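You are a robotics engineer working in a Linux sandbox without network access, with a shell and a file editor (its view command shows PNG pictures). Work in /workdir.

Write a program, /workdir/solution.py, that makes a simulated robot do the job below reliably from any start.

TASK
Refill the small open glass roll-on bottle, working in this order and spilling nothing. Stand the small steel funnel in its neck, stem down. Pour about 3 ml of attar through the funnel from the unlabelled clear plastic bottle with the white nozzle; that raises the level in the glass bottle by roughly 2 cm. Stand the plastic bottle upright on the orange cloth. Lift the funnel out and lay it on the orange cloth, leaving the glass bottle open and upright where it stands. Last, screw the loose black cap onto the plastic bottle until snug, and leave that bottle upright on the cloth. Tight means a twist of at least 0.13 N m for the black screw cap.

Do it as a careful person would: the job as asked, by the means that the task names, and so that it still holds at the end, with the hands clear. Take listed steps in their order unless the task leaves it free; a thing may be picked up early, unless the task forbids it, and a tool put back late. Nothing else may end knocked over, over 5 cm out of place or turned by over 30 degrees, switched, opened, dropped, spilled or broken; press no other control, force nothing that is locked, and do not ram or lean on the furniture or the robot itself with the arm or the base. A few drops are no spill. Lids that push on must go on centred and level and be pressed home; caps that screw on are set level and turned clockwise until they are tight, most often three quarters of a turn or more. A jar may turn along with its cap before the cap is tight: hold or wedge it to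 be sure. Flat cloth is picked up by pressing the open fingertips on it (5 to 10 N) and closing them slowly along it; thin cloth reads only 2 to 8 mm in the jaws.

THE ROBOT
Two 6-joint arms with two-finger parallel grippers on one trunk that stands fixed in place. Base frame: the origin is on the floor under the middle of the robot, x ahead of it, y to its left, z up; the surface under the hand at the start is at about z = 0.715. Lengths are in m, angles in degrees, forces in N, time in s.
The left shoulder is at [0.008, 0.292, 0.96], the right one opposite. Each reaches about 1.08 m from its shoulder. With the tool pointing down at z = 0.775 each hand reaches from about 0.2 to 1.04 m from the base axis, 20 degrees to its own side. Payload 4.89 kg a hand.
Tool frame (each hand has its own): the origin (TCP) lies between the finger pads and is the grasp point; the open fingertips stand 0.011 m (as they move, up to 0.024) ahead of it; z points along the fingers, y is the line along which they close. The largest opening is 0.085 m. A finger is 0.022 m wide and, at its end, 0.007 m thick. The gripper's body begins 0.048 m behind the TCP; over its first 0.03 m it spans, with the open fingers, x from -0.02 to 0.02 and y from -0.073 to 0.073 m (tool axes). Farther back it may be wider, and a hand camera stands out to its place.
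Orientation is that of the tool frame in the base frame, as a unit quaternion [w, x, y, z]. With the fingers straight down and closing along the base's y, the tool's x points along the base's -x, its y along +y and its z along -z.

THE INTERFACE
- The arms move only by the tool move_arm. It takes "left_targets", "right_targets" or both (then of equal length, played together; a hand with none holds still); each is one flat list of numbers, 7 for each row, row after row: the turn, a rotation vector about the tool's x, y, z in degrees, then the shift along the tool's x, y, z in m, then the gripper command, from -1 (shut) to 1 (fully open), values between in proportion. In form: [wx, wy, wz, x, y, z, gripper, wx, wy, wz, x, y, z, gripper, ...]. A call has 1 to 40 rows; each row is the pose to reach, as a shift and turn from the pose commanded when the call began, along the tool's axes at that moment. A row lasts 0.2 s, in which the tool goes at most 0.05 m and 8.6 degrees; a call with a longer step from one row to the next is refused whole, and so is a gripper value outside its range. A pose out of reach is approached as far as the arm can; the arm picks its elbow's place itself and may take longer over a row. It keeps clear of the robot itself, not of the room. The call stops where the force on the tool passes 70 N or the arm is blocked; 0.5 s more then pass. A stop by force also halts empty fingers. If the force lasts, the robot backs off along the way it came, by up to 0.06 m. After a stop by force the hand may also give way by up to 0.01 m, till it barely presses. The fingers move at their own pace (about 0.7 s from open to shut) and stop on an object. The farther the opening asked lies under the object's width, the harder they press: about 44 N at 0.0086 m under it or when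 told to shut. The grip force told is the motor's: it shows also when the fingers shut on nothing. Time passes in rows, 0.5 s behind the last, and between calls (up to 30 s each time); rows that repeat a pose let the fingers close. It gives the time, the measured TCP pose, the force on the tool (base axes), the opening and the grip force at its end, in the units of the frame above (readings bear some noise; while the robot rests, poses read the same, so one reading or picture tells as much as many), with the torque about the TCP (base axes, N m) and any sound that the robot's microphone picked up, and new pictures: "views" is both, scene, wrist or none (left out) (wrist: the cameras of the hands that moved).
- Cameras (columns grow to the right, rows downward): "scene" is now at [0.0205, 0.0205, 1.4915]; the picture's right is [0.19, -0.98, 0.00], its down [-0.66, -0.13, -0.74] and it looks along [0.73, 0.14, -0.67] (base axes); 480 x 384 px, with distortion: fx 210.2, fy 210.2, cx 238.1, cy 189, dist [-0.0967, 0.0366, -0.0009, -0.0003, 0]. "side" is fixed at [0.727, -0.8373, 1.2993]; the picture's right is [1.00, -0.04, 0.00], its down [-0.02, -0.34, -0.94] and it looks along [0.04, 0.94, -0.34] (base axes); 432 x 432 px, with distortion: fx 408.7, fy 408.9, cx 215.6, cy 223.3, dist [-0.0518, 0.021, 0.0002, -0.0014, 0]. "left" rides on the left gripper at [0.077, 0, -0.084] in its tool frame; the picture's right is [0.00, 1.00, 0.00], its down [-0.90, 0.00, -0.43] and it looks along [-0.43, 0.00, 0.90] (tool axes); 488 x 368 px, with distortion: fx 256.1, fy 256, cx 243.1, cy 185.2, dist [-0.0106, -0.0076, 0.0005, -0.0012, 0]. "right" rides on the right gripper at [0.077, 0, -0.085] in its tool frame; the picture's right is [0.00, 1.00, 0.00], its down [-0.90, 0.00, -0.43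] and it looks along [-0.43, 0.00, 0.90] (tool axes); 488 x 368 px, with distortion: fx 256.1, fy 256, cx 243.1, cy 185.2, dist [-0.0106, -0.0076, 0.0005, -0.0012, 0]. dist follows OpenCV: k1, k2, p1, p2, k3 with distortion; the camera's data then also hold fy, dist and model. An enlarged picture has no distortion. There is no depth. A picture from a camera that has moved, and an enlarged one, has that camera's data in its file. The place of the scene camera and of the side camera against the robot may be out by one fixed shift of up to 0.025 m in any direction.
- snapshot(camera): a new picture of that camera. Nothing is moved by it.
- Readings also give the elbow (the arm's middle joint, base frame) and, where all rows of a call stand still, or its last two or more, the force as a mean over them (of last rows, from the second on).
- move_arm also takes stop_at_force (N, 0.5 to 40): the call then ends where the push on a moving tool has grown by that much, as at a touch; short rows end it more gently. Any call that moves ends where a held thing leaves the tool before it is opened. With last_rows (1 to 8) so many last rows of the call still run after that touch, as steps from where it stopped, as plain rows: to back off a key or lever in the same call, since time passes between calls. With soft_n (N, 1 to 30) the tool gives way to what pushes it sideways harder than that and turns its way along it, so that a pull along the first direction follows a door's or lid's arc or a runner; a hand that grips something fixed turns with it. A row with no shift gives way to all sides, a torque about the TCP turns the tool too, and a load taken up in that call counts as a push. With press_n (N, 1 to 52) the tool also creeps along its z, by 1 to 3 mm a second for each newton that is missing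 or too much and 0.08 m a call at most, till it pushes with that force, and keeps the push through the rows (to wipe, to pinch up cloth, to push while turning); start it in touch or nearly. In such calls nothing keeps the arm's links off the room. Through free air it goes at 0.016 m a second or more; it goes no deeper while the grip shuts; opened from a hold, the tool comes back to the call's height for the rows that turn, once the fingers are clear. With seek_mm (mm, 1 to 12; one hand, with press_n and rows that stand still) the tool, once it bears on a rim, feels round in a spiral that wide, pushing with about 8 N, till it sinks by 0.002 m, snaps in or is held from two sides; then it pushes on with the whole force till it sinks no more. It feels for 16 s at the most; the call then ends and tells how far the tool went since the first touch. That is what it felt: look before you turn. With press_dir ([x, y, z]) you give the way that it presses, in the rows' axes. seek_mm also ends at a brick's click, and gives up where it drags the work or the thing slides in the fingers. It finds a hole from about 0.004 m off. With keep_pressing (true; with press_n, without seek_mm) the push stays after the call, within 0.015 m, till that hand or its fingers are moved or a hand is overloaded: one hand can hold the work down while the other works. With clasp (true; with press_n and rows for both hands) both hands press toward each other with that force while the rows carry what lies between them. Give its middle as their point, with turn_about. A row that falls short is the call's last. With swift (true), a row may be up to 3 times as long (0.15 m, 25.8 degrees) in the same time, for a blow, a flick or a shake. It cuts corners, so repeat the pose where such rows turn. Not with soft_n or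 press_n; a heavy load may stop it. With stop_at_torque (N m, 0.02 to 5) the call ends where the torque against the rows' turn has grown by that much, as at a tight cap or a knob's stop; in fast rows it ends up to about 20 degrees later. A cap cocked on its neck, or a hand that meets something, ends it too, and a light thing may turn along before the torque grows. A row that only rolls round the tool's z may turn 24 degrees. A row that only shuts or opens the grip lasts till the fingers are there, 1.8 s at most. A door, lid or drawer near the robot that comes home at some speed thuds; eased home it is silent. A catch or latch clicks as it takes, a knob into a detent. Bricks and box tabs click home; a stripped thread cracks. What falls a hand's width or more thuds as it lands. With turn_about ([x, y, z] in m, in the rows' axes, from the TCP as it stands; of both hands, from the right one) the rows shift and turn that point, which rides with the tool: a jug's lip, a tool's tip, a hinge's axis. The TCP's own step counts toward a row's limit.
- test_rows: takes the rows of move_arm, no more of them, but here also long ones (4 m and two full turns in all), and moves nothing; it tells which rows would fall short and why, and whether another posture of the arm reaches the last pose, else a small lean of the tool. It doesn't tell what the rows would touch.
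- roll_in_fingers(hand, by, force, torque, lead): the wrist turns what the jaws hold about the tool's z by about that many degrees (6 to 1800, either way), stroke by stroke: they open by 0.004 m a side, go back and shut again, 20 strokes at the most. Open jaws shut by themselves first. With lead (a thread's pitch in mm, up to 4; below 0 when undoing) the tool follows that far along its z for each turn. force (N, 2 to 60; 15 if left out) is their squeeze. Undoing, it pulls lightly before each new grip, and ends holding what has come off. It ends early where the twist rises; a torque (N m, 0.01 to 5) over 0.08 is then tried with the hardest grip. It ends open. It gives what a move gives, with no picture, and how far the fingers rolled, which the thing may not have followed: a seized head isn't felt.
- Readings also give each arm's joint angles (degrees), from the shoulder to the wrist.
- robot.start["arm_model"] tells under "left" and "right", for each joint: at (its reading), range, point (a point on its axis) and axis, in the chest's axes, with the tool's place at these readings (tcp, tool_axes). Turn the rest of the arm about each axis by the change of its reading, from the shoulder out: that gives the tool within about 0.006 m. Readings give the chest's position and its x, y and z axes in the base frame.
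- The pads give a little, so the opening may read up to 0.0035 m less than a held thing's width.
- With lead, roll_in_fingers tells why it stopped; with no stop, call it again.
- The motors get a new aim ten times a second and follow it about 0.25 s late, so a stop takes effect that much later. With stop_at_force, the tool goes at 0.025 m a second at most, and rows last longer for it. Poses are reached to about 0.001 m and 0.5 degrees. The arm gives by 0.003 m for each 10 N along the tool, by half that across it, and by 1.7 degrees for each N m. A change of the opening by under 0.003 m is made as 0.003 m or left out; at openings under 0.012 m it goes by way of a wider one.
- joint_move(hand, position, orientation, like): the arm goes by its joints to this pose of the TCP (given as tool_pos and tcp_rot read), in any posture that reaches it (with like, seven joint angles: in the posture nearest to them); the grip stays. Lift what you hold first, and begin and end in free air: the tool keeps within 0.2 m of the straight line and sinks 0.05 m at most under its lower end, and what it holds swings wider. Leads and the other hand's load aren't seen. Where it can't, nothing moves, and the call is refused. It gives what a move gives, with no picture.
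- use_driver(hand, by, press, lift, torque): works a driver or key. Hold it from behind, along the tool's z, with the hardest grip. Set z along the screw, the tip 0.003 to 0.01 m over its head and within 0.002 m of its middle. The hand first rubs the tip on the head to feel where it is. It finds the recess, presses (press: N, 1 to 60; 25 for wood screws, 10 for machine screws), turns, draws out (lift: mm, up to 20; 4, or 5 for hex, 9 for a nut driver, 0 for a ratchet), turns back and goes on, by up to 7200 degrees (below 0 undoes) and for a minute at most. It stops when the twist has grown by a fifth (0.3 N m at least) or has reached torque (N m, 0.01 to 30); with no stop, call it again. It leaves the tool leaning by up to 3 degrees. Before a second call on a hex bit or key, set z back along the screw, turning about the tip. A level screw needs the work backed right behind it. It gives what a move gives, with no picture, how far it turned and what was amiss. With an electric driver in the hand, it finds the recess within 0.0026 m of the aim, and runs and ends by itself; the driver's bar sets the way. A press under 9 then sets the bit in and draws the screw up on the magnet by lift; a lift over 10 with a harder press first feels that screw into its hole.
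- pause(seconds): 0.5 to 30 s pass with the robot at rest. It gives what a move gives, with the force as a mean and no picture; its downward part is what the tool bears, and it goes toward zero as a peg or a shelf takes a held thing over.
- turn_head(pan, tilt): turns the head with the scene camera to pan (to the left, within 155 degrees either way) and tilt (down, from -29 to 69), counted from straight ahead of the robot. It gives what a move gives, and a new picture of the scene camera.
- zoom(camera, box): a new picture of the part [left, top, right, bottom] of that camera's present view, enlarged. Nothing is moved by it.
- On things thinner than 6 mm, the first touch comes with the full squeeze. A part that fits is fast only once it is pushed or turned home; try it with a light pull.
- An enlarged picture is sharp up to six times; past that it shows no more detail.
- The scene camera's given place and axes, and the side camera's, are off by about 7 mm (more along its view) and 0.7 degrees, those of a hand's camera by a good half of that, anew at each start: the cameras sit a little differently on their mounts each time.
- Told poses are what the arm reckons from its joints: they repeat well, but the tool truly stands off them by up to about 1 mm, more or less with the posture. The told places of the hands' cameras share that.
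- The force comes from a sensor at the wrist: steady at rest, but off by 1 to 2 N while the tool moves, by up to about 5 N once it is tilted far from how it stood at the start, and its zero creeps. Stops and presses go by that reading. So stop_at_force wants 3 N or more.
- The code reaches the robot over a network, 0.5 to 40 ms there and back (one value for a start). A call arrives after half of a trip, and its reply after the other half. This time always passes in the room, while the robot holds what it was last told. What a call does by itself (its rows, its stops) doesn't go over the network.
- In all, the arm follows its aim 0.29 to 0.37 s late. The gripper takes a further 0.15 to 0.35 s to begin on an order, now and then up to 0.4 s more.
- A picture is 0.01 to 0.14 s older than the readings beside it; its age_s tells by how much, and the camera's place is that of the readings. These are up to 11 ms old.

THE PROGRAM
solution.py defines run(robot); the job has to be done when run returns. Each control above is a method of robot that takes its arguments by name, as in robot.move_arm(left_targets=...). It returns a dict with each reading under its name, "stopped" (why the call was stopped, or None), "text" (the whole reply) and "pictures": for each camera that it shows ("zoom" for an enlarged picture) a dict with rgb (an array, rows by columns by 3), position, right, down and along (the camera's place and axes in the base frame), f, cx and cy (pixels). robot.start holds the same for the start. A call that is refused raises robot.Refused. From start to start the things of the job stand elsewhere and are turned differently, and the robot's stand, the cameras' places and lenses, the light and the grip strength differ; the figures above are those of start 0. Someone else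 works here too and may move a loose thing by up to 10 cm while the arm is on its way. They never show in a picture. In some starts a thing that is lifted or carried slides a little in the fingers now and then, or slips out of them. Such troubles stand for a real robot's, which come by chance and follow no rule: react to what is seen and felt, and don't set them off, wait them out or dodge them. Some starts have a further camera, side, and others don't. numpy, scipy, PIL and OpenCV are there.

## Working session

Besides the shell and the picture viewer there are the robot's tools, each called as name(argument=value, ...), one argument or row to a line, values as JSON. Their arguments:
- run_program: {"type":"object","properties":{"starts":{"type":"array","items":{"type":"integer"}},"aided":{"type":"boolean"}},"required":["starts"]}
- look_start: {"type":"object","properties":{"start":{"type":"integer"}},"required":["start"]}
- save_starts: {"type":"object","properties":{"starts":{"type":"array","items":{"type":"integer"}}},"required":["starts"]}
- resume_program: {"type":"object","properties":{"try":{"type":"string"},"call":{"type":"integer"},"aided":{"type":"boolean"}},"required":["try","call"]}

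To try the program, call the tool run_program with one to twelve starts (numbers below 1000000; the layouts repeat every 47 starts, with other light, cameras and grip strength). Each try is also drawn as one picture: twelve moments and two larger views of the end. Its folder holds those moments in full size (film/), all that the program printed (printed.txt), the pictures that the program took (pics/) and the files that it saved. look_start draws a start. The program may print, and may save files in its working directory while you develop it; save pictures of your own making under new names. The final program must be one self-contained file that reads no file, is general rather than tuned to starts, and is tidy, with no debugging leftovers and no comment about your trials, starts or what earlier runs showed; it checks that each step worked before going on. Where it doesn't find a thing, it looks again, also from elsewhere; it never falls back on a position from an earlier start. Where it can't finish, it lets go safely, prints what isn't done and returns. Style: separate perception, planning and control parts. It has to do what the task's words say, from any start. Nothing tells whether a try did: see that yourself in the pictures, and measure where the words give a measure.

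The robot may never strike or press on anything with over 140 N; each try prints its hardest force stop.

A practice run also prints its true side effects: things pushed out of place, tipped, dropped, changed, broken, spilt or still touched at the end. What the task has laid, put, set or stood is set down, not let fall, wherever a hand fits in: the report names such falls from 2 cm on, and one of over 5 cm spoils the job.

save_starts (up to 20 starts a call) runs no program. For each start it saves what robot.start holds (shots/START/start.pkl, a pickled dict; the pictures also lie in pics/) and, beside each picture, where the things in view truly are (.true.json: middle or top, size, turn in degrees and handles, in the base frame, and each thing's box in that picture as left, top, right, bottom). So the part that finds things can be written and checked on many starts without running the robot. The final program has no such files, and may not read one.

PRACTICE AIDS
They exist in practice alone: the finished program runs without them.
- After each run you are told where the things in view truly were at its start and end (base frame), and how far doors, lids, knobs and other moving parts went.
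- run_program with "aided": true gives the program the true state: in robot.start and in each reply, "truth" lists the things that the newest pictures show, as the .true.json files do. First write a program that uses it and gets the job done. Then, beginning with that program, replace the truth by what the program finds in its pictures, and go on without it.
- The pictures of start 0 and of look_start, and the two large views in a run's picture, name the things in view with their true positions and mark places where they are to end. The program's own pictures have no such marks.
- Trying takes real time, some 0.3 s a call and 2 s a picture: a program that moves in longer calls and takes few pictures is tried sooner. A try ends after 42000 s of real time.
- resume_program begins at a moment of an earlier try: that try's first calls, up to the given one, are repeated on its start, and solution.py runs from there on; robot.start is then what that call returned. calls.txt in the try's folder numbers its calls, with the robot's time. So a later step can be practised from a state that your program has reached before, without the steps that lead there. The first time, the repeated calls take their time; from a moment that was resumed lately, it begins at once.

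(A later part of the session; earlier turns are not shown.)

```bash
cd /workdir; cat shots/1/pics/*.true.json; cat > summ.py <<'E'
import pickle, json, glob,os
for s in range(50):
    if not os.path.exists(f'shots/{s}/start.pkl'): continue
    d=pickle.load(open(f'shots/{s}/start.pkl','rb'))
    th={}
    for f in glob.glob(f'shots/{s}/pics/*.true.json'):
        for t in json.load(open(f))['things']: 
            if 'size' in t or t['name'] not in th: th[t['name']]=t
    print(s, 'side' in d['pictures'], d['left_tool_pos'], d['right_tool_pos'], d['head pan, tilt'], end=' ')
    for n,t in sorted(th.items()):
        print('|',n.split()[-1][:6],t.get('centre',t.get('top')),t.get('size') if s<3 else '',t.get('yaw'),t.get('tilt') or '',end=' ')
    print()
E
python3 summ.py
```

```text
{"time_s": 0.0, "things": [{"name": "small steel funnel", "centre": [0.956, -0.164, 0.865], "size": [0.041, 0.039, 0.04], "yaw": -32.0, "tilt": 1, "foot_top_z": [0.844, 0.886]}, {"name": "roll-on bottle", "centre": [0.853, -0.08, 0.878], "size": [0.018, 0.018, 0.066], "yaw": -170.0, "tilt": 0, "foot_top_z": [0.845, 0.911]}, {"name": "cloth-covered stand", "centre": [0.921, 0.013, 0.78], "size": [0.522, 0.316, 0.13], "yaw": -90.0, "tilt": 0, "foot_top_z": [0.715, 0.845], "box": [75, 224, 270, 340]}, {"name": "plain plastic bottle", "centre": [0.962, 0.055, 0.891], "size": [0.046, 0.046, 0.092], "yaw": 84.0, "tilt": 0, "foot_top_z": [0.845, 0.937], "box": [178, 310, 201, 350]}, {"name": "orange cloth", "top": [0.925, 0.005, 0.845], "size": [0.32, 0.2], "yaw": -90.0}, {"name": "small glass beaker", "centre": [0.64, -0.38, 0.744], "size": [0.044, 0.044, 0.059], "yaw": -90.0, "tilt": 0, "foot_top_z": [0.715, 0.774], "box": [-8, 179, 29, 205]}, {"name": "atomiser button", "centre": [0.84, -0.39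, 0.813], "handles": [[0.84, -0.39, 0.819]], "moves": "slides", "axis": [0.0, 0.0, -1.0], "now": -0.0, "shut_open": [0.0, 0.006], "box": [13, 268, 22, 276]}]}{"time_s": 0.0, "things": [{"name": "small steel funnel", "centre": [0.956, -0.164, 0.865], "size": [0.041, 0.039, 0.04], "yaw": -32.0, "tilt": 1, "foot_top_z": [0.844, 0.886], "box": [314, 295, 334, 318]}, {"name": "roll-on bottle", "centre": [0.853, -0.08, 0.878], "size": [0.018, 0.018, 0.066], "yaw": -170.0, "tilt": 0, "foot_top_z": [0.845, 0.911]}, {"name": "cloth-covered stand", "centre": [0.921, 0.013, 0.78], "size": [0.522, 0.316, 0.13], "yaw": -90.0, "tilt": 0, "foot_top_z": [0.715, 0.845], "box": [277, 190, 494, 327]}, {"name": "plain plastic bottle", "centre": [0.962, 0.055, 0.891], "size": [0.046, 0.046, 0.092], "yaw": 84.0, "tilt": 0, "foot_top_z": [0.845, 0.937], "box": [406, 289, 448, 329]}, {"name": "orange cloth", "top": [0.925, 0.005, 0.845], "size": [0.32, 0.2], "yaw": -90.0}, {"name": "small glass beaker", "centre": [0.64, -0.38, 0.744], "size": [0.044, 0.044, 0.059], "yaw": -90.0, "tilt": 0, "foot_top_z": [0.715, 0.774], "box": [206, 131, 231, 160]}, {"name": "atomiser button", "centre": [0.84, -0.39, 0.813], "handles": [[0.84, -0.39, 0.819]], "moves": "slides", "axis": [0.0, 0.0, -1.0], "now": -0.0, "shut_open": [0.0, 0.006], "box": [212, 240, 219, 249]}]}{"time_s": 0.0, "things": [{"name": "small steel funnel", "centre": [0.956, -0.164, 0.865], "size": [0.041, 0.039, 0.04], "yaw": -32.0, "tilt": 1, "foot_top_z": [0.844, 0.886], "box": [291, 170, 301, 180]}, {"name": "roll-on bottle", "centre": [0.853, -0.08, 0.878], "size": [0.018, 0.018, 0.066], "yaw": -170.0, "tilt": 0, "foot_top_z": [0.845, 0.911], "box": [273, 179, 279, 196]}, {"name": "cloth-covered stand", "centre": [0.921, 0.013, 0.78],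 "size": [0.522, 0.316, 0.13], "yaw": -90.0, "tilt": 0, "foot_top_z": [0.715, 0.845], "box": [193, 165, 314, 233]}, {"name": "plain plastic bottle", "centre": [0.962, 0.055, 0.891], "size": [0.046, 0.046, 0.092], "yaw": 84.0, "tilt": 0, "foot_top_z": [0.845, 0.937], "box": [237, 159, 248, 180]}, {"name": "orange cloth", "top": [0.925, 0.005, 0.845], "size": [0.32, 0.2], "yaw": -90.0}, {"name": "small glass beaker", "centre": [0.64, -0.38, 0.744], "size": [0.044, 0.044, 0.059], "yaw": -90.0, "tilt": 0, "foot_top_z": [0.715, 0.774], "box": [353, 246, 370, 267]}, {"name": "atomiser button", "centre": [0.84, -0.39, 0.813], "handles": [[0.84, -0.39, 0.819]], "moves": "slides", "axis": [0.0, 0.0, -1.0], "now": -0.0, "shut_open": [0.0, 0.006]}]}{"time_s": 0.0, "things": [{"name": "small steel funnel", "centre": [0.956, -0.164, 0.865], "size": [0.041, 0.039, 0.04], "yaw": -32.0, "tilt": 1, "foot_top_z": [0.844, 0.886], "box": [304, 315, 332, 347]}, {"name": "roll-on bottle", "centre": [0.853, -0.08, 0.878], "size": [0.018, 0.018, 0.066], "yaw": -170.0, "tilt": 0, "foot_top_z": [0.845, 0.911], "box": [274, 273, 286, 313]}, {"name": "cloth-covered stand", "centre": [0.921, 0.013, 0.78], "size": [0.522, 0.316, 0.13], "yaw": -90.0, "tilt": 0, "foot_top_z": [0.715, 0.845], "box": [195, 265, 437, 451]}, {"name": "plain plastic bottle", "centre": [0.962, 0.055, 0.891], "size": [0.046, 0.046, 0.092], "yaw": 84.0, "tilt": 0, "foot_top_z": [0.845, 0.937], "box": [353, 252, 382, 304]}, {"name": "orange cloth", "top": [0.925, 0.005, 0.845], "size": [0.32, 0.2], "yaw": -90.0}, {"name": "small glass beaker", "centre": [0.64, -0.38, 0.744], "size": [0.044, 0.044, 0.059], "yaw": -90.0, "tilt": 0, "foot_top_z": [0.715, 0.774], "box": [42, 380, 76, 431]}, {"name": "atomiser button", "centre": [0.84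, -0.39, 0.813], "handles": [[0.84, -0.39, 0.819]], "moves": "slides", "axis": [0.0, 0.0, -1.0], "now": -0.0, "shut_open": [0.0, 0.006], "box": [149, 409, 161, 427]}]}0 True [0.4611, 0.11, 1.2119] [0.5008, -0.2513, 1.1432] [10.9, 41.8] | stand [0.971, -0.037, 0.78] [0.522, 0.316, 0.13] -90.0  | cloth [0.975, -0.045, 0.845] [0.32, 0.2] -90.0  | bottle [1.005, 0.009, 0.891] [0.046, 0.046, 0.092] -51.0  | bottle [0.918, -0.121, 0.878] [0.018, 0.018, 0.066] -180.0  | funnel [0.981, -0.125, 0.865] [0.041, 0.039, 0.04] 48.0  
1 True [0.4359, 0.1884, 1.2243] [0.5705, -0.3303, 1.1637] [3.2, 37.5] | button [0.84, -0.39, 0.813] None None  | stand [0.921, 0.013, 0.78] [0.522, 0.316, 0.13] -90.0  | cloth [0.925, 0.005, 0.845] [0.32, 0.2] -90.0  | bottle [0.962, 0.055, 0.891] [0.046, 0.046, 0.092] 84.0  | bottle [0.853, -0.08, 0.878] [0.018, 0.018, 0.066] -170.0  | beaker [0.64, -0.38, 0.744] [0.044, 0.044, 0.059] -90.0  | funnel [0.956, -0.164, 0.865] [0.041, 0.039, 0.04] -32.0 1 
2 True [0.5203, 0.2091, 1.1899] [0.4385, -0.1808, 1.2397] [8.0, 46.6] | stand [0.921, -0.037, 0.78] [0.522, 0.316, 0.13] -90.0  | cloth [0.925, -0.045, 0.845] [0.32, 0.2] -90.0  | bottle [0.869, 0.087, 0.891] [0.046, 0.046, 0.092] -7.0  | bottle [0.852, 0.024, 0.878] [0.018, 0.018, 0.066] 179.0  | funnel [1.028, -0.051, 0.865] [0.041, 0.039, 0.04] 47.0  | nozzle [0.869, 0.087, 0.937] [0.02, 0.02, 0.022] -7.0  
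3 True [0.4445, 0.1663, 1.2083] [0.502, -0.2486, 1.1614] [-2.9, 38.9] | stand [0.921, -0.037, 0.78]  -90.0  | cloth [0.925, -0.045, 0.845]  -90.0  | bottle [0.969, 0.043, 0.891]  -104.0  | bottle [0.901, -0.127, 0.878]  39.0  | funnel [0.848, -0.087, 0.865]  -16.0  
4 True [0.5273, 0.1899, 1.1473] [0.4437, -0.1682, 1.2128] [6.5, 36.1] | stand [0.921, 0.013, 0.78]  -90.0  | pen [0.614, 0.161, 0.719]  8.0 90 | cloth [0.925, 0.005, 0.845]  -90.0  | bottle [0.884, 0.143, 0.891]  49.0  | bottle [0.842, -0.031, 0.878]  57.0  | plug [0.605, 0.3, 0.725]  107.0 80 | funnel [0.993, -0.01, 0.865]  11.0  | nozzle [0.884, 0.143, 0.937]  49.0  
5 True [0.5199, 0.3503, 1.191] [0.5247, -0.1968, 1.2049] [-0.4, 35.8] | stand [0.921, 0.063, 0.78]  -90.0  | cloth [0.925, 0.055, 0.845]  -90.0  | bottle [0.912, 0.198, 0.891]  100.0  | bottle [0.838, 0.032, 0.878]  -99.0  | funnel [0.969, 0.105, 0.865]  93.0  
6 True [0.503, 0.2459, 1.2157] [0.5134, -0.2246, 1.1535] [-6.8, 43.7] | stand [0.921, 0.013, 0.78]  -90.0  | cloth [0.925, 0.005, 0.845]  -90.0  | bottle [0.954, 0.152, 0.891]  -100.0  | bottle [0.87, -0.014, 0.878]  112.0  | funnel [0.849, -0.072, 0.865]  72.0  
7 True [0.4993, 0.255, 1.1756] [0.449, -0.1521, 1.2159] [-5.9, 45.6] | stand [0.871, 0.013, 0.78]  -90.0  | cloth [0.875, 0.005, 0.845]  -90.0  | bottle [0.911, 0.144, 0.891]  -1.0  | bottle [0.805, 0.044, 0.878]  -84.0  | funnel [0.927, -0.054, 0.865]  -47.0  
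8 True [0.5204, 0.2074, 1.175] [0.4958, -0.2607, 1.2325] [11.4, 32.7] | stand [0.971, -0.037, 0.78]  -90.0  | cloth [0.975, -0.045, 0.845]  -90.0  | bottle [0.944, 0.074, 0.891]  -72.0  | bottle [0.889, 0.022, 0.878]  145.0  | funnel [0.96, -0.188, 0.865]  128.0  
9 True [0.4796, 0.2895, 1.1717] [0.5175, -0.2167, 1.2086] [3.9, 26.7] | stand [0.921, 0.063, 0.78]  -90.0  | cloth [0.925, 0.055, 0.845]  -90.0  | bottle [0.968, 0.115, 0.891]  -12.0  | bottle [0.848, 0.006, 0.878]  32.0  | funnel [1.019, -0.039, 0.865]  -51.0  
10 True [0.4895, 0.2737, 1.183] [0.4558, -0.1301, 1.2138] [-5.9, 33.6] | stand [0.921, 0.063, 0.78]  -90.0  | cloth [0.925, 0.055, 0.845]  -90.0  | bottle [0.9, 0.22, 0.89]  -107.0 1 | bottle [0.849, 0.119, 0.878]  72.0  | funnel [0.839, -0.09, 0.865]  -117.0  
11 True [0.5402, 0.3146, 1.2146] [0.5823, -0.2033, 1.1511] [-2.0, 30.7] | stand [0.921, 0.013, 0.78]  -90.0  | cloth [0.925, 0.005, 0.845]  -90.0  | bottle [0.909, 0.161, 0.891]  41.0 2 | bottle [0.84, 0.123, 0.878]  82.0  | funnel [1.011, -0.036, 0.865]  79.0  | card [0.62, -0.14, 0.715]  -86.0  
12 True [0.4714, 0.3037, 1.2231] [0.5443, -0.1352, 1.152] [-5.3, 27.0] | stand [0.971, 0.063, 0.78]  -90.0  | cloth [0.975, 0.055, 0.845]  -90.0  | bottle [1.024, 0.185, 0.891]  135.0  | bottle [0.988, 0.109, 0.878]  119.0  | funnel [0.868, -0.077, 0.863]  -63.0 1 
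13 True [0.4227, 0.215, 1.2484] [0.5303, -0.18, 1.1874] [-14.5, 41.2] | stand [0.921, -0.037, 0.78]  -90.0  | cloth [0.925, -0.045, 0.845]  -90.0  | bottle [0.944, 0.061, 0.891]  79.0  | bottle [0.871, -0.049, 0.878]  -119.0  | funnel [0.951, -0.204, 0.865]  60.0  
14 True [0.5286, 0.2711, 1.159] [0.4356, -0.1881, 1.2447] [-1.3, 46.7] | cap [0.77, 0.33, 0.808]  -87.0  | stand [0.871, -0.037, 0.78]  -90.0  | cap [0.59, 0.381, 0.73]  -90.0  | cloth [0.875, -0.045, 0.845]  -90.0  | bottle [0.877, 0.086, 0.891]  -149.0  | bottle [0.809, -0.052, 0.878]  100.0  | plug [0.596, 0.249, 0.725]  14.0 80 | funnel [0.778, 0.013, 0.865]  123.0  | dish [0.575, 0.255, 0.723]  -90.0  
15 True [0.4592, 0.3219, 1.2157] [0.3823, -0.0674, 1.2239] [9.9, 43.5] | stand [0.971, 0.063, 0.78]  -90.0  | cloth [0.975, 0.055, 0.845]  -90.0  | bottle [1.005, 0.21, 0.891]  -35.0 4 | bottle [0.98, 0.125, 0.878]  -80.0  | funnel [0.924, 0.019, 0.865]  -52.0  
16 True [0.485, 0.2814, 1.2345] [0.4395, -0.1781, 1.2499] [1.8, 44.3] | stand [0.971, 0.013, 0.78]  -90.0  | cloth [0.975, 0.005, 0.845]  -90.0  | bottle [0.949, 0.14, 0.891]  172.0  | bottle [0.926, -0.005, 0.878]  -43.0  | funnel [0.878, -0.094, 0.863]  12.0 1 
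17 True [0.5334, 0.1741, 1.1588] [0.5202, -0.2087, 1.1506] [2.8, 47.8] | stand [0.921, -0.037, 0.78]  -90.0  | cloth [0.925, -0.045, 0.845]  -90.0  | bottle [0.896, 0.077, 0.891]  -55.0  | bottle [0.864, -0.112, 0.878]  153.0  | plug [0.605, 0.25, 0.725]  107.0 80 | funnel [0.933, -0.195, 0.865]  -139.0  | card [0.62, -0.19, 0.715]  -86.0  | nozzle [0.896, 0.077, 0.937]  -55.0  
18 True [0.5064, 0.2407, 1.2141] [0.4434, -0.1689, 1.2103] [-10.6, 42.1] | stand [0.921, 0.013, 0.78]  -90.0  | cloth [0.925, 0.005, 0.845]  -90.0  | bottle [0.92, 0.09, 0.891]  -90.0  | bottle [0.903, -0.089, 0.878]  2.0  | funnel [0.809, -0.05, 0.854]  -133.0 71 
19 True [0.4341, 0.1901, 1.2497] [0.535, -0.168, 1.1577] [8.7, 35.4] | stand [0.921, 0.013, 0.78]  -90.0  | cloth [0.925, 0.005, 0.845]  -90.0  | bottle [0.879, 0.114, 0.891]  58.0  | bottle [0.851, 0.057, 0.878]  -17.0  | funnel [0.993, -0.14, 0.865]  -41.0  
20 True [0.5301, 0.3319, 1.1748] [0.3772, -0.091, 1.2413] [-0.3, 37.0] | stand [0.921, 0.063, 0.78]  -90.0  | cloth [0.925, 0.055, 0.845]  -90.0  | bottle [0.929, 0.204, 0.891]  -32.0  | bottle [0.855, 0.034, 0.878]  -55.0  | funnel [1.02, 0.007, 0.865]  156.0  
21 True [0.4936, 0.2652, 1.1909] [0.4348, -0.1899, 1.2385] [6.6, 45.3] | stand [0.971, 0.013, 0.78]  -90.0  | cloth [0.975, 0.005, 0.845]  -90.0  | bottle [0.977, 0.118, 0.891]  84.0  | bottle [0.899, 0.022, 0.878]  -77.0  | funnel [0.922, -0.128, 0.865]  -150.0  
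22 True [0.5359, 0.2961, 1.2178] [0.5135, -0.2258, 1.1922] [-0.7, 32.8] | stand [0.921, 0.063, 0.78]  -90.0  | cloth [0.925, 0.055, 0.845]  -90.0  | bottle [0.974, 0.116, 0.891]  27.0  | bottle [0.871, 0.012, 0.878]  143.0  | funnel [0.985, -0.071, 0.865]  -70.0  
23 True [0.5152, 0.2212, 1.2129] [0.4874, -0.2774, 1.2325] [-5.5, 29.6] | stand [0.921, -0.037, 0.78]  -90.0  | cloth [0.925, -0.045, 0.845]  -90.0  | bottle [0.967, 0.074, 0.891]  -96.0  | bottle [0.858, -0.092, 0.878]  145.0  | funnel [0.892, -0.169, 0.865]  -122.0  
24 True [0.5395, 0.2957, 1.2029] [0.3857, -0.6008, 1.1836] [2.7, 27.5] | stand [0.971, 0.013, 0.78]  -90.0  | cloth [0.975, 0.005, 0.845]  -90.0  | bottle [0.953, 0.131, 0.891]  111.0  | bottle [0.896, 0.046, 0.878]  40.0  | funnel [0.882, -0.163, 0.863]  114.0 1 
25 True [0.5153, 0.2201, 1.2154] [0.5249, -0.1976, 1.1891] [3.1, 35.5] | stand [0.971, -0.037, 0.78]  -90.0  | cloth [0.975, -0.045, 0.845]  -90.0  | bottle [1.017, 0.018, 0.891]  33.0  | bottle [0.883, -0.057, 0.878]  -159.0 3 | funnel [0.886, -0.12, 0.865]  68.0  
26 True [0.4967, 0.2595, 1.1562] [0.5052, -0.2425, 1.1584] [2.9, 34.8] | stand [0.921, 0.013, 0.78]  -90.0  | cloth [0.925, 0.005, 0.845]  -90.0  | bottle [0.946, 0.106, 0.891]  -104.0  | bottle [0.869, -0.031, 0.878]  38.0  | plug [0.605, 0.3, 0.725]  107.0 80 | funnel [1.022, 0.104, 0.865]  66.0  
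27 True [0.4763, 0.2953, 1.2213] [0.4361, -0.1854, 1.2513] [-2.9, 30.0] | stand [0.921, 0.063, 0.78]  -90.0  | cloth [0.925, 0.055, 0.845]  -90.0  | bottle [0.881, 0.167, 0.891]  -116.0  | bottle [0.862, 0.046, 0.878]  -132.0  | funnel [0.868, -0.017, 0.865]  169.0  
28 True [0.512, 0.2282, 1.1657] [0.5374, -0.1576, 1.1612] [-7.3, 35.6] | stand [0.971, 0.063, 0.78]  -90.0  | cloth [0.975, 0.055, 0.845]  -90.0  | bottle [0.955, 0.223, 0.89]  -33.0 2 | bottle [0.922, 0.057, 0.878]  -148.0  | funnel [1.046, -0.068, 0.865]  85.0  
29 True [0.483, 0.2847, 1.1449] [0.5199, -0.2096, 1.1964] [12.9, 30.0] | stand [0.921, 0.013, 0.78]  -90.0  | cap [0.6, 0.402, 0.73]  -90.0  | cloth [0.925, 0.005, 0.845]  -90.0  | bottle [0.954, 0.09, 0.891]  143.0  | bottle [0.872, 0.015, 0.878]  -42.0  | plug [0.637, 0.323, 0.725]  81.0 80 | funnel [0.823, -0.075, 0.864]  -90.0 1 | dish [0.625, 0.305, 0.723]  -90.0  
30 True [0.5116, 0.229, 1.1587] [0.4505, -0.1479, 1.2446] [4.9, 40.3] | stand [0.921, 0.013, 0.78]  -90.0  | cloth [0.925, 0.005, 0.845]  -90.0  | bottle [0.901, 0.163, 0.891]  71.0 2 | bottle [0.84, -0.025, 0.878]  44.0  | funnel [1.016, -0.148, 0.865]  -96.0  
31 True [0.503, 0.2477, 1.2217] [0.4593, -0.1185, 1.1889] [4.8, 49.9] | stand [0.871, 0.063, 0.78]  -90.0  | cloth [0.875, 0.055, 0.845]  -90.0  | bottle [0.908, 0.163, 0.891]  -1.0  | bottle [0.797, 0.14, 0.878]  -118.0  | funnel [0.933, -0.062, 0.865]  -25.0  
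32 True [0.4352, 0.188, 1.2484] [0.5295, -0.1835, 1.1621] [-14.6, 48.1] | stand [0.971, -0.037, 0.78]  -90.0  | cloth [0.975, -0.045, 0.845]  -90.0  | bottle [0.946, 0.073, 0.891]  113.0  | bottle [0.899, -0.039, 0.878]  94.0  | funnel [1.061, -0.21, 0.865]  -43.0 1 
33 True [0.5123, 0.2265, 1.1694] [0.4511, -0.1468, 1.1968] [6.3, 49.5] | stand [0.921, 0.013, 0.78]  -90.0  | cloth [0.925, 0.005, 0.845]  -90.0  | bottle [0.876, 0.118, 0.891]  -98.0  | bottle [0.849, -0.042, 0.878]  -109.0  | funnel [0.995, -0.079, 0.865]  -155.0  | nozzle [0.876, 0.118, 0.937]  -98.0  
34 True [0.5501, 0.2533, 1.1974] [0.5202, -0.2087, 1.212] [2.1, 28.8] | stand [0.971, 0.013, 0.78]  -90.0  | cloth [0.975, 0.005, 0.845]  -90.0  | bottle [1.025, 0.108, 0.891]  -47.0  | bottle [0.954, -0.043, 0.878]  173.0  | funnel [0.964, -0.151, 0.865]  146.0  
35 True [0.5061, 0.2408, 1.1655] [0.5265, -0.1934, 1.1789] [0.0, 46.1] | stand [0.921, 0.063, 0.78]  -90.0  | cloth [0.925, 0.055, 0.845]  -90.0  | bottle [0.88, 0.173, 0.891]  -128.0  | bottle [0.836, 0.012, 0.878]  -88.0  | funnel [1.011, 0.065, 0.865]  -61.0  | nozzle [0.88, 0.173, 0.937]  -128.0  
36 True [0.5356, 0.2597, 1.1741] [0.5178, -0.2151, 1.1978] [6.5, 47.7] | stand [0.921, 0.013, 0.78]  -90.0  | cloth [0.925, 0.005, 0.845]  -90.0  | bottle [0.961, 0.107, 0.891]  168.0  | bottle [0.841, -0.012, 0.878]  145.0  | funnel [1.009, 0.011, 0.865]  136.0  
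37 True [0.5064, 0.24, 1.164] [0.4887, -0.2745, 1.2092] [9.4, 48.9] | stand [0.871, -0.037, 0.78]  -90.0  | cap [0.55, 0.352, 0.73]  -90.0  | cloth [0.875, -0.045, 0.845]  -90.0  | bottle [0.909, 0.038, 0.891]  168.0  | bottle [0.834, -0.084, 0.878]  -68.0  | plug [0.596, 0.249, 0.725]  14.0 80 | funnel [0.889, -0.153, 0.865]  -100.0  
38 True [0.5128, 0.2266, 1.1491] [0.5076, -0.2371, 1.1642] [2.6, 37.2] | stand [0.921, -0.037, 0.78]  -90.0  | cap [0.6, 0.352, 0.73]  -90.0  | cloth [0.925, -0.045, 0.845]  -90.0  | bottle [0.954, 0.124, 0.89]  -69.0 4 | bottle [0.846, -0.011, 0.878]  157.0  | plug [0.646, 0.249, 0.725]  14.0 80 | funnel [1.01, -0.101, 0.865]  -95.0  | dish [0.625, 0.255, 0.723]  -90.0  
39 True [0.5051, 0.2428, 1.2348] [0.4433, -0.1672, 1.2471] [8.2, 31.5] | stand [0.921, -0.037, 0.78]  -90.0  | cloth [0.925, -0.045, 0.845]  -90.0  | bottle [0.948, 0.12, 0.89]  -173.0 3 | bottle [0.896, 0.052, 0.878]  -140.0  | funnel [0.866, -0.09, 0.865]  76.0  
40 True [0.4405, 0.1761, 1.2208] [0.5314, -0.1775, 1.1728] [-1.9, 45.5] | stand [0.871, 0.013, 0.78]  -90.0  | cloth [0.875, 0.005, 0.845]  -90.0  | bottle [0.881, 0.14, 0.891]  -122.0  | bottle [0.805, -0.015, 0.878]  -112.0  | funnel [0.937, -0.135, 0.865]  109.0  
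41 True [0.5702, 0.3233, 1.1523] [0.4602, -0.1146, 1.2072] [-9.7, 43.2] | cap [0.82, 0.38, 0.808]  -87.0  | stand [0.921, 0.013, 0.78]  -90.0  | cap [0.61, 0.431, 0.73]  -90.0  | cloth [0.925, 0.005, 0.845]  -90.0  | bottle [0.875, 0.172, 0.891]  -173.0 1 | bottle [0.839, 0.064, 0.878]  -129.0  | plug [0.646, 0.299, 0.725]  14.0 80 | funnel [1.025, -0.09, 0.865]  -119.0  | dish [0.625, 0.305, 0.723]  -90.0  | nozzle [0.875, 0.173, 0.937]  -173.0 1 
42 True [0.453, 0.1428, 1.2183] [0.5102, -0.2318, 1.1602] [-15.4, 45.0] | stand [0.871, -0.037, 0.78]  -90.0  | cloth [0.875, -0.045, 0.845]  -90.0  | bottle [0.823, 0.063, 0.891]  -17.0  | bottle [0.804, -0.095, 0.878]  16.0  | funnel [0.938, 0.061, 0.865]  1.0  
43 True [0.4756, 0.2961, 1.2084] [0.5327, -0.1738, 1.1855] [16.0, 43.5] | stand [0.871, 0.063, 0.78]  -90.0  | cloth [0.875, 0.055, 0.845]  -90.0  | bottle [0.924, 0.18, 0.891]  -138.0  | bottle [0.831, 0.16, 0.878]  -73.0  | funnel [0.964, 0.035, 0.865]  3.0  
44 True [0.4475, 0.1571, 1.2202] [0.5145, -0.2228, 1.1785] [-4.2, 45.5] | stand [0.921, 0.013, 0.78]  -90.0  | cloth [0.925, 0.005, 0.845]  -90.0  | bottle [0.922, 0.12, 0.891]  44.0  | bottle [0.895, -0.001, 0.878]  61.0  | funnel [0.946, -0.147, 0.865]  86.0  
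45 True [0.4418, 0.1734, 1.2495] [0.5038, -0.2455, 1.1421] [-7.5, 28.8] | stand [0.921, 0.063, 0.78]  -90.0  | cloth [0.925, 0.055, 0.845]  -90.0  | bottle [0.947, 0.148, 0.891]  -162.0  | bottle [0.873, -0.04, 0.878]  62.0  | beaker [0.64, -0.33, 0.744]  -90.0  | funnel [1.01, -0.057, 0.865]  -173.0  | card [0.63, -0.19, 0.715]  -95.0  
46 True [0.5099, 0.2314, 1.1663] [0.4652, -0.0938, 1.1906] [-5.1, 40.2] | stand [0.871, 0.063, 0.78]  -90.0  | cloth [0.875, 0.055, 0.845]  -90.0  | bottle [0.882, 0.178, 0.891]  16.0  | bottle [0.834, 0.054, 0.878]  86.0  | funnel [0.952, -0.045, 0.865]  -49.0  | nozzle [0.882, 0.178, 0.937]  16.0  
47 True [0.461, 0.1101, 1.1901] [0.484, -0.2817, 1.2362] [-15.7, 39.7] | stand [0.971, -0.037, 0.78]  -90.0  | cloth [0.975, -0.045, 0.845]  -90.0  | bottle [1.005, 0.009, 0.891]  -51.0  | bottle [0.918, -0.121, 0.878]  -180.0  | funnel [0.981, -0.125, 0.865]  48.0  
48 True [0.523, 0.2014, 1.1628] [0.4483, -0.1554, 1.2262] [-6.8, 46.2] | stand [0.921, 0.013, 0.78]  -90.0  | cloth [0.925, 0.005, 0.845]  -90.0  | bottle [0.962, 0.055, 0.891]  84.0  | bottle [0.853, -0.08, 0.878]  -170.0  | funnel [0.956, -0.164, 0.865]  -32.0 1 
49 True [0.4309, 0.1975, 1.2326] [0.4567, -0.1279, 1.2183] [4.2, 29.2] | stand [0.921, -0.037, 0.78]  -90.0  | cloth [0.925, -0.045, 0.845]  -90.0  | bottle [0.869, 0.087, 0.891]  -7.0  | bottle [0.852, 0.024, 0.878]  179.0  | funnel [1.028, -0.051, 0.865]  47.0  
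```

```bash
cd /workdir; mkdir -p v; cat > mont.py <<'E'
import pickle, json, glob,os, cv2, numpy as np, sys
def crop(s,cam):
    d=pickle.load(open(f'shots/{s}/start.pkl','rb'))
    im=d['pictures'][cam]['rgb']
    th=json.load(open(f'shots/{s}/pics/000_{cam}.true.json'))['things']
    bs=[t['box'] for t in th if t['name'] in('small steel funnel','roll-on bottle','plain plastic bottle') and 'box' in t]
    b=np.array(bs); c=((b[:,:2].min(0)+b[:,2:].max(0))/2).astype(int)
    p=cv2.copyMakeBorder(im,100,100,100,100,0)
    o=p[c[1]+100-60:c[1]+100+60,c[0]+100-70:c[0]+100+70]
    o=cv2.resize(o,None,fx=3.2,fy=3.2,interpolation=cv2.INTER_CUBIC)
    cv2.putText(o,str(s),(5,20),0,0.7,(255,255,0),2)
    return o
ss=list(map(int,sys.argv[1:]))
ims=[crop(s,'side') for s in ss]
rows=[np.hstack(ims[i:i+4]) for i in range(0,len(ims),4)]
cv2.imwrite('v/m.png',np.vstack(rows)[...,::-1])
E
python3 mont.py 0 1 2 3 4 5 6 7 12 16 18 24
```

```text
(no output)
```

View /workdir/v/m.png

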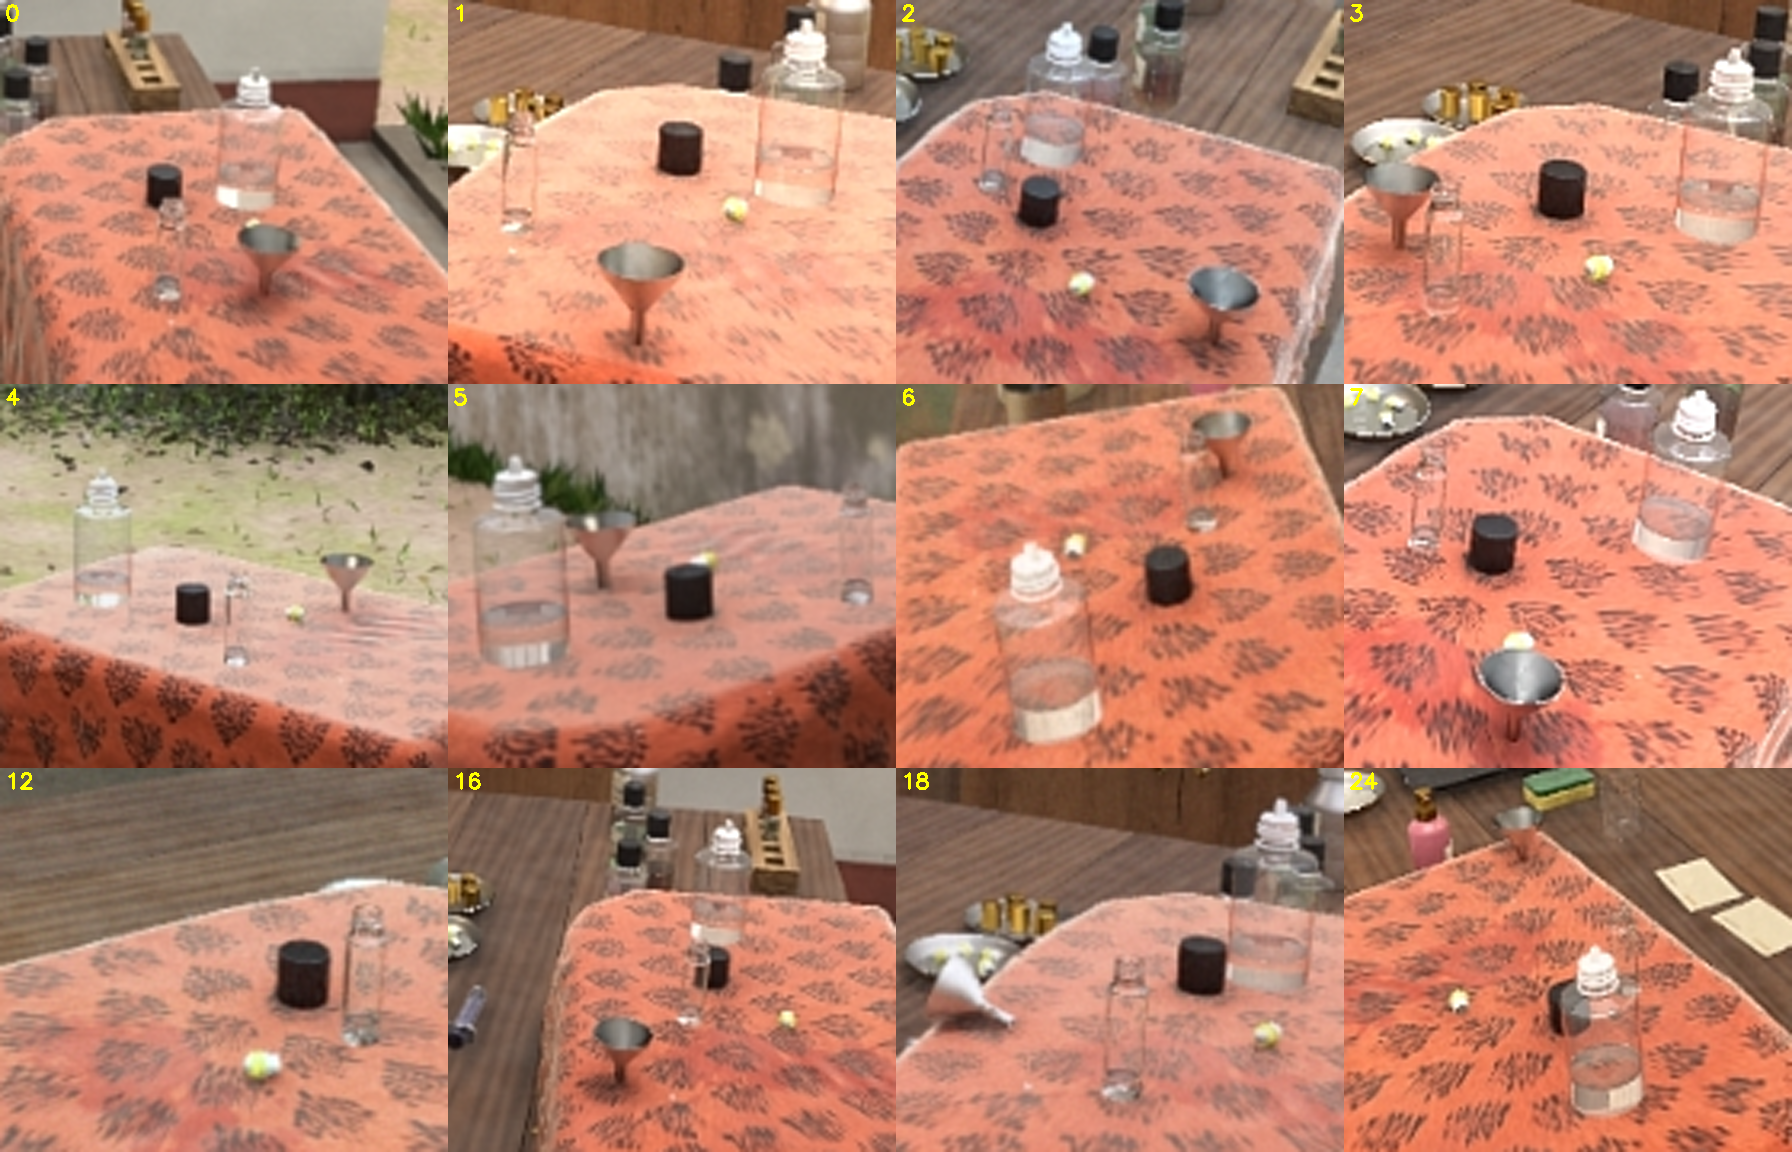

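look_start(
  start=18,
)

```text
time: 0.0
left_tool_pos: [0.5064, 0.2407, 1.2141]
left_tcp_rot: [0.0, 0.0, 1.0, 0.0]
left_wrist_force: [0.0, 0.0, 0.0]
left_moment: [0.0, 0.0, 0.0]
left_opening: 0.0852
left_grip_force: 0.0
left_joint angles: [5.7, -3.1, 0.0, 82.6, 79.4, 90.0, 5.7]
left_elbow: [0.0359, 0.415, 1.3841]
right_tool_pos: [0.4434, -0.1689, 1.2103]
right_tcp_rot: [0.001, 0.0, 1.0, 0.0]
right_wrist_force: [0.0, 0.0, 0.0]
right_moment: [0.0, 0.0, 0.0]
right_opening: 0.0852
right_grip_force: 0.0
right_joint angles: [16.2, -6.5, 0.0, 86.2, 79.8, 90.0, 16.3]
right_elbow: [0.0121, -0.427, 1.3819]
chest position: [-0.0001, -0.0001, 0.9598]
chest axes: [[1.0, 0.0, 0.0], [0.0, 1.0, 0.0], [0.0, 0.0, 1.0]]
head pan, tilt: [-10.6, 42.1]
pictures: runs/004_start18/pics/000_scene.png, runs/004_start18/pics/000_right.png, runs/004_start18/pics/000_left.png, runs/004_start18/pics/000_side.png
```

```bash
cd /workdir; cat > full.py <<'E'
import pickle, cv2, numpy as np, sys
rows=[]
for s in map(int,sys.argv[1:]):
    d=pickle.load(open(f'shots/{s}/start.pkl','rb'))
    r=[]
    for c in ('scene','left','right','side'):
        im=d['pictures'][c]['rgb']; r.append(cv2.resize(im,(int(im.shape[1]*384/im.shape[0]),384)))
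    r=np.hstack(r); rows.append(cv2.resize(r,(1880,384)))
cv2.imwrite('v/m.png',np.vstack(rows)[...,::-1])
E
python3 full.py 1 5 14 18; python3 - <<'E'
import pickle
for s in range(0,50,3):
    d=pickle.load(open(f'/workdir/shots/{s}/start.pkl','rb'))
    print(s,[(c,p['rgb'].shape[:2],p['f'],list(p['dist'][:2].round(3)) if 'dist' in p else None) for c,p in d['pictures'].items() if c!='right'], d['left_opening'])
E
```

```text
0 [('scene', (384, 480), 210.2, [np.float64(-0.097), np.float64(0.037)]), ('left', (368, 488), 256.1, [np.float64(-0.011), np.float64(-0.008)]), ('side', (432, 432), 408.7, [np.float64(-0.052), np.float64(0.021)])] 0.0851
3 [('scene', (384, 480), 248.4, [np.float64(-0.097), np.float64(0.037)]), ('left', (368, 488), 256.1, [np.float64(-0.011), np.float64(-0.008)]), ('side', (432, 432), 452.9, [np.float64(-0.052), np.float64(0.021)])] 0.0853
6 [('scene', (384, 480), 237.3, [np.float64(-0.097), np.float64(0.037)]), ('left', (368, 488), 256.1, [np.float64(-0.011), np.float64(-0.008)]), ('side', (432, 432), 435.2, [np.float64(-0.052), np.float64(0.021)])] 0.0853
9 [('scene', (384, 480), 199.9, [np.float64(-0.097), np.float64(0.037)]), ('left', (368, 488), 256.1, [np.float64(-0.011), np.float64(-0.008)]), ('side', (432, 432), 428.7, [np.float64(-0.052), np.float64(0.021)])] 0.0851
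12 [('scene', (384, 480), 209.3, [np.float64(-0.097), np.float64(0.037)]), ('left', (368, 488), 256.1, [np.float64(-0.011), np.float64(-0.008)]), ('side', (432, 432), 481.8, [np.float64(-0.052), np.float64(0.021)])] 0.0853
15 [('scene', (384, 480), 241.2, [np.float64(-0.097), np.float64(0.037)]), ('left', (368, 488), 256.1, [np.float64(-0.011), np.float64(-0.008)]), ('side', (432, 432), 392.6, [np.float64(-0.052), np.float64(0.021)])] 0.0853
18 [('scene', (384, 480), 208.7, [np.float64(-0.097), np.float64(0.037)]), ('left', (368, 488), 256.1, [np.float64(-0.011), np.float64(-0.008)]), ('side', (432, 432), 446.6, [np.float64(-0.052), np.float64(0.021)])] 0.0852
21 [('scene', (384, 480), 205.9, [np.float64(-0.097), np.float64(0.037)]), ('left', (368, 488), 256.1, [np.float64(-0.011), np.float64(-0.008)]), ('side', (432, 432), 413.8, [np.float64(-0.052), np.float64(0.021)])] 0.0851
24 [('scene', (384, 480), 195.9, [np.float64(-0.097), np.float64(0.037)]), ('left', (368, 488), 256.1, [np.float64(-0.011), np.float64(-0.008)]), ('side', (432, 432), 386.0, [np.float64(-0.052), np.float64(0.021)])] 0.0851
27 [('scene', (384, 480), 216.0, [np.float64(-0.097), np.float64(0.037)]), ('left', (368, 488), 256.1, [np.float64(-0.011), np.float64(-0.008)]), ('side', (432, 432), 557.7, [np.float64(-0.052), np.float64(0.021)])] 0.0851
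30 [('scene', (384, 480), 269.8, [np.float64(-0.097), np.float64(0.037)]), ('left', (368, 488), 256.1, [np.float64(-0.011), np.float64(-0.008)]), ('side', (432, 432), 441.9, [np.float64(-0.052), np.float64(0.021)])] 0.0852
33 [('scene', (384, 480), 217.8, [np.float64(-0.097), np.float64(0.037)]), ('left', (368, 488), 256.1, [np.float64(-0.011), np.float64(-0.008)]), ('side', (432, 432), 521.7, [np.float64(-0.052), np.float64(0.021)])] 0.0851
36 [('scene', (384, 480), 231.4, [np.float64(-0.097), np.float64(0.037)]), ('left', (368, 488), 256.1, [np.float64(-0.011), np.float64(-0.008)]), ('side', (432, 432), 479.5, [np.float64(-0.052), np.float64(0.021)])] 0.0853
39 [('scene', (384, 480), 201.3, [np.float64(-0.097), np.float64(0.037)]), ('left', (368, 488), 256.1, [np.float64(-0.011), np.float64(-0.008)]), ('side', (432, 432), 421.6, [np.float64(-0.052), np.float64(0.021)])] 0.0851
42 [('scene', (384, 480), 229.4, [np.float64(-0.097), np.float64(0.037)]), ('left', (368, 488), 256.1, [np.float64(-0.011), np.float64(-0.008)]), ('side', (432, 432), 425.4, [np.float64(-0.052), np.float64(0.021)])] 0.0851
45 [('scene', (384, 480), 235.2, [np.float64(-0.097), np.float64(0.037)]), ('left', (368, 488), 256.1, [np.float64(-0.011), np.float64(-0.008)]), ('side', (432, 432), 429.6, [np.float64(-0.052), np.float64(0.021)])] 0.0851
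48 [('scene', (384, 480), 260.6, [np.float64(-0.097), np.float64(0.037)]), ('left', (368, 488), 256.1, [np.float64(-0.011), np.float64(-0.008)]), ('side', (432, 432), 437.1, [np.float64(-0.052), np.float64(0.021)])] 0.0851
```

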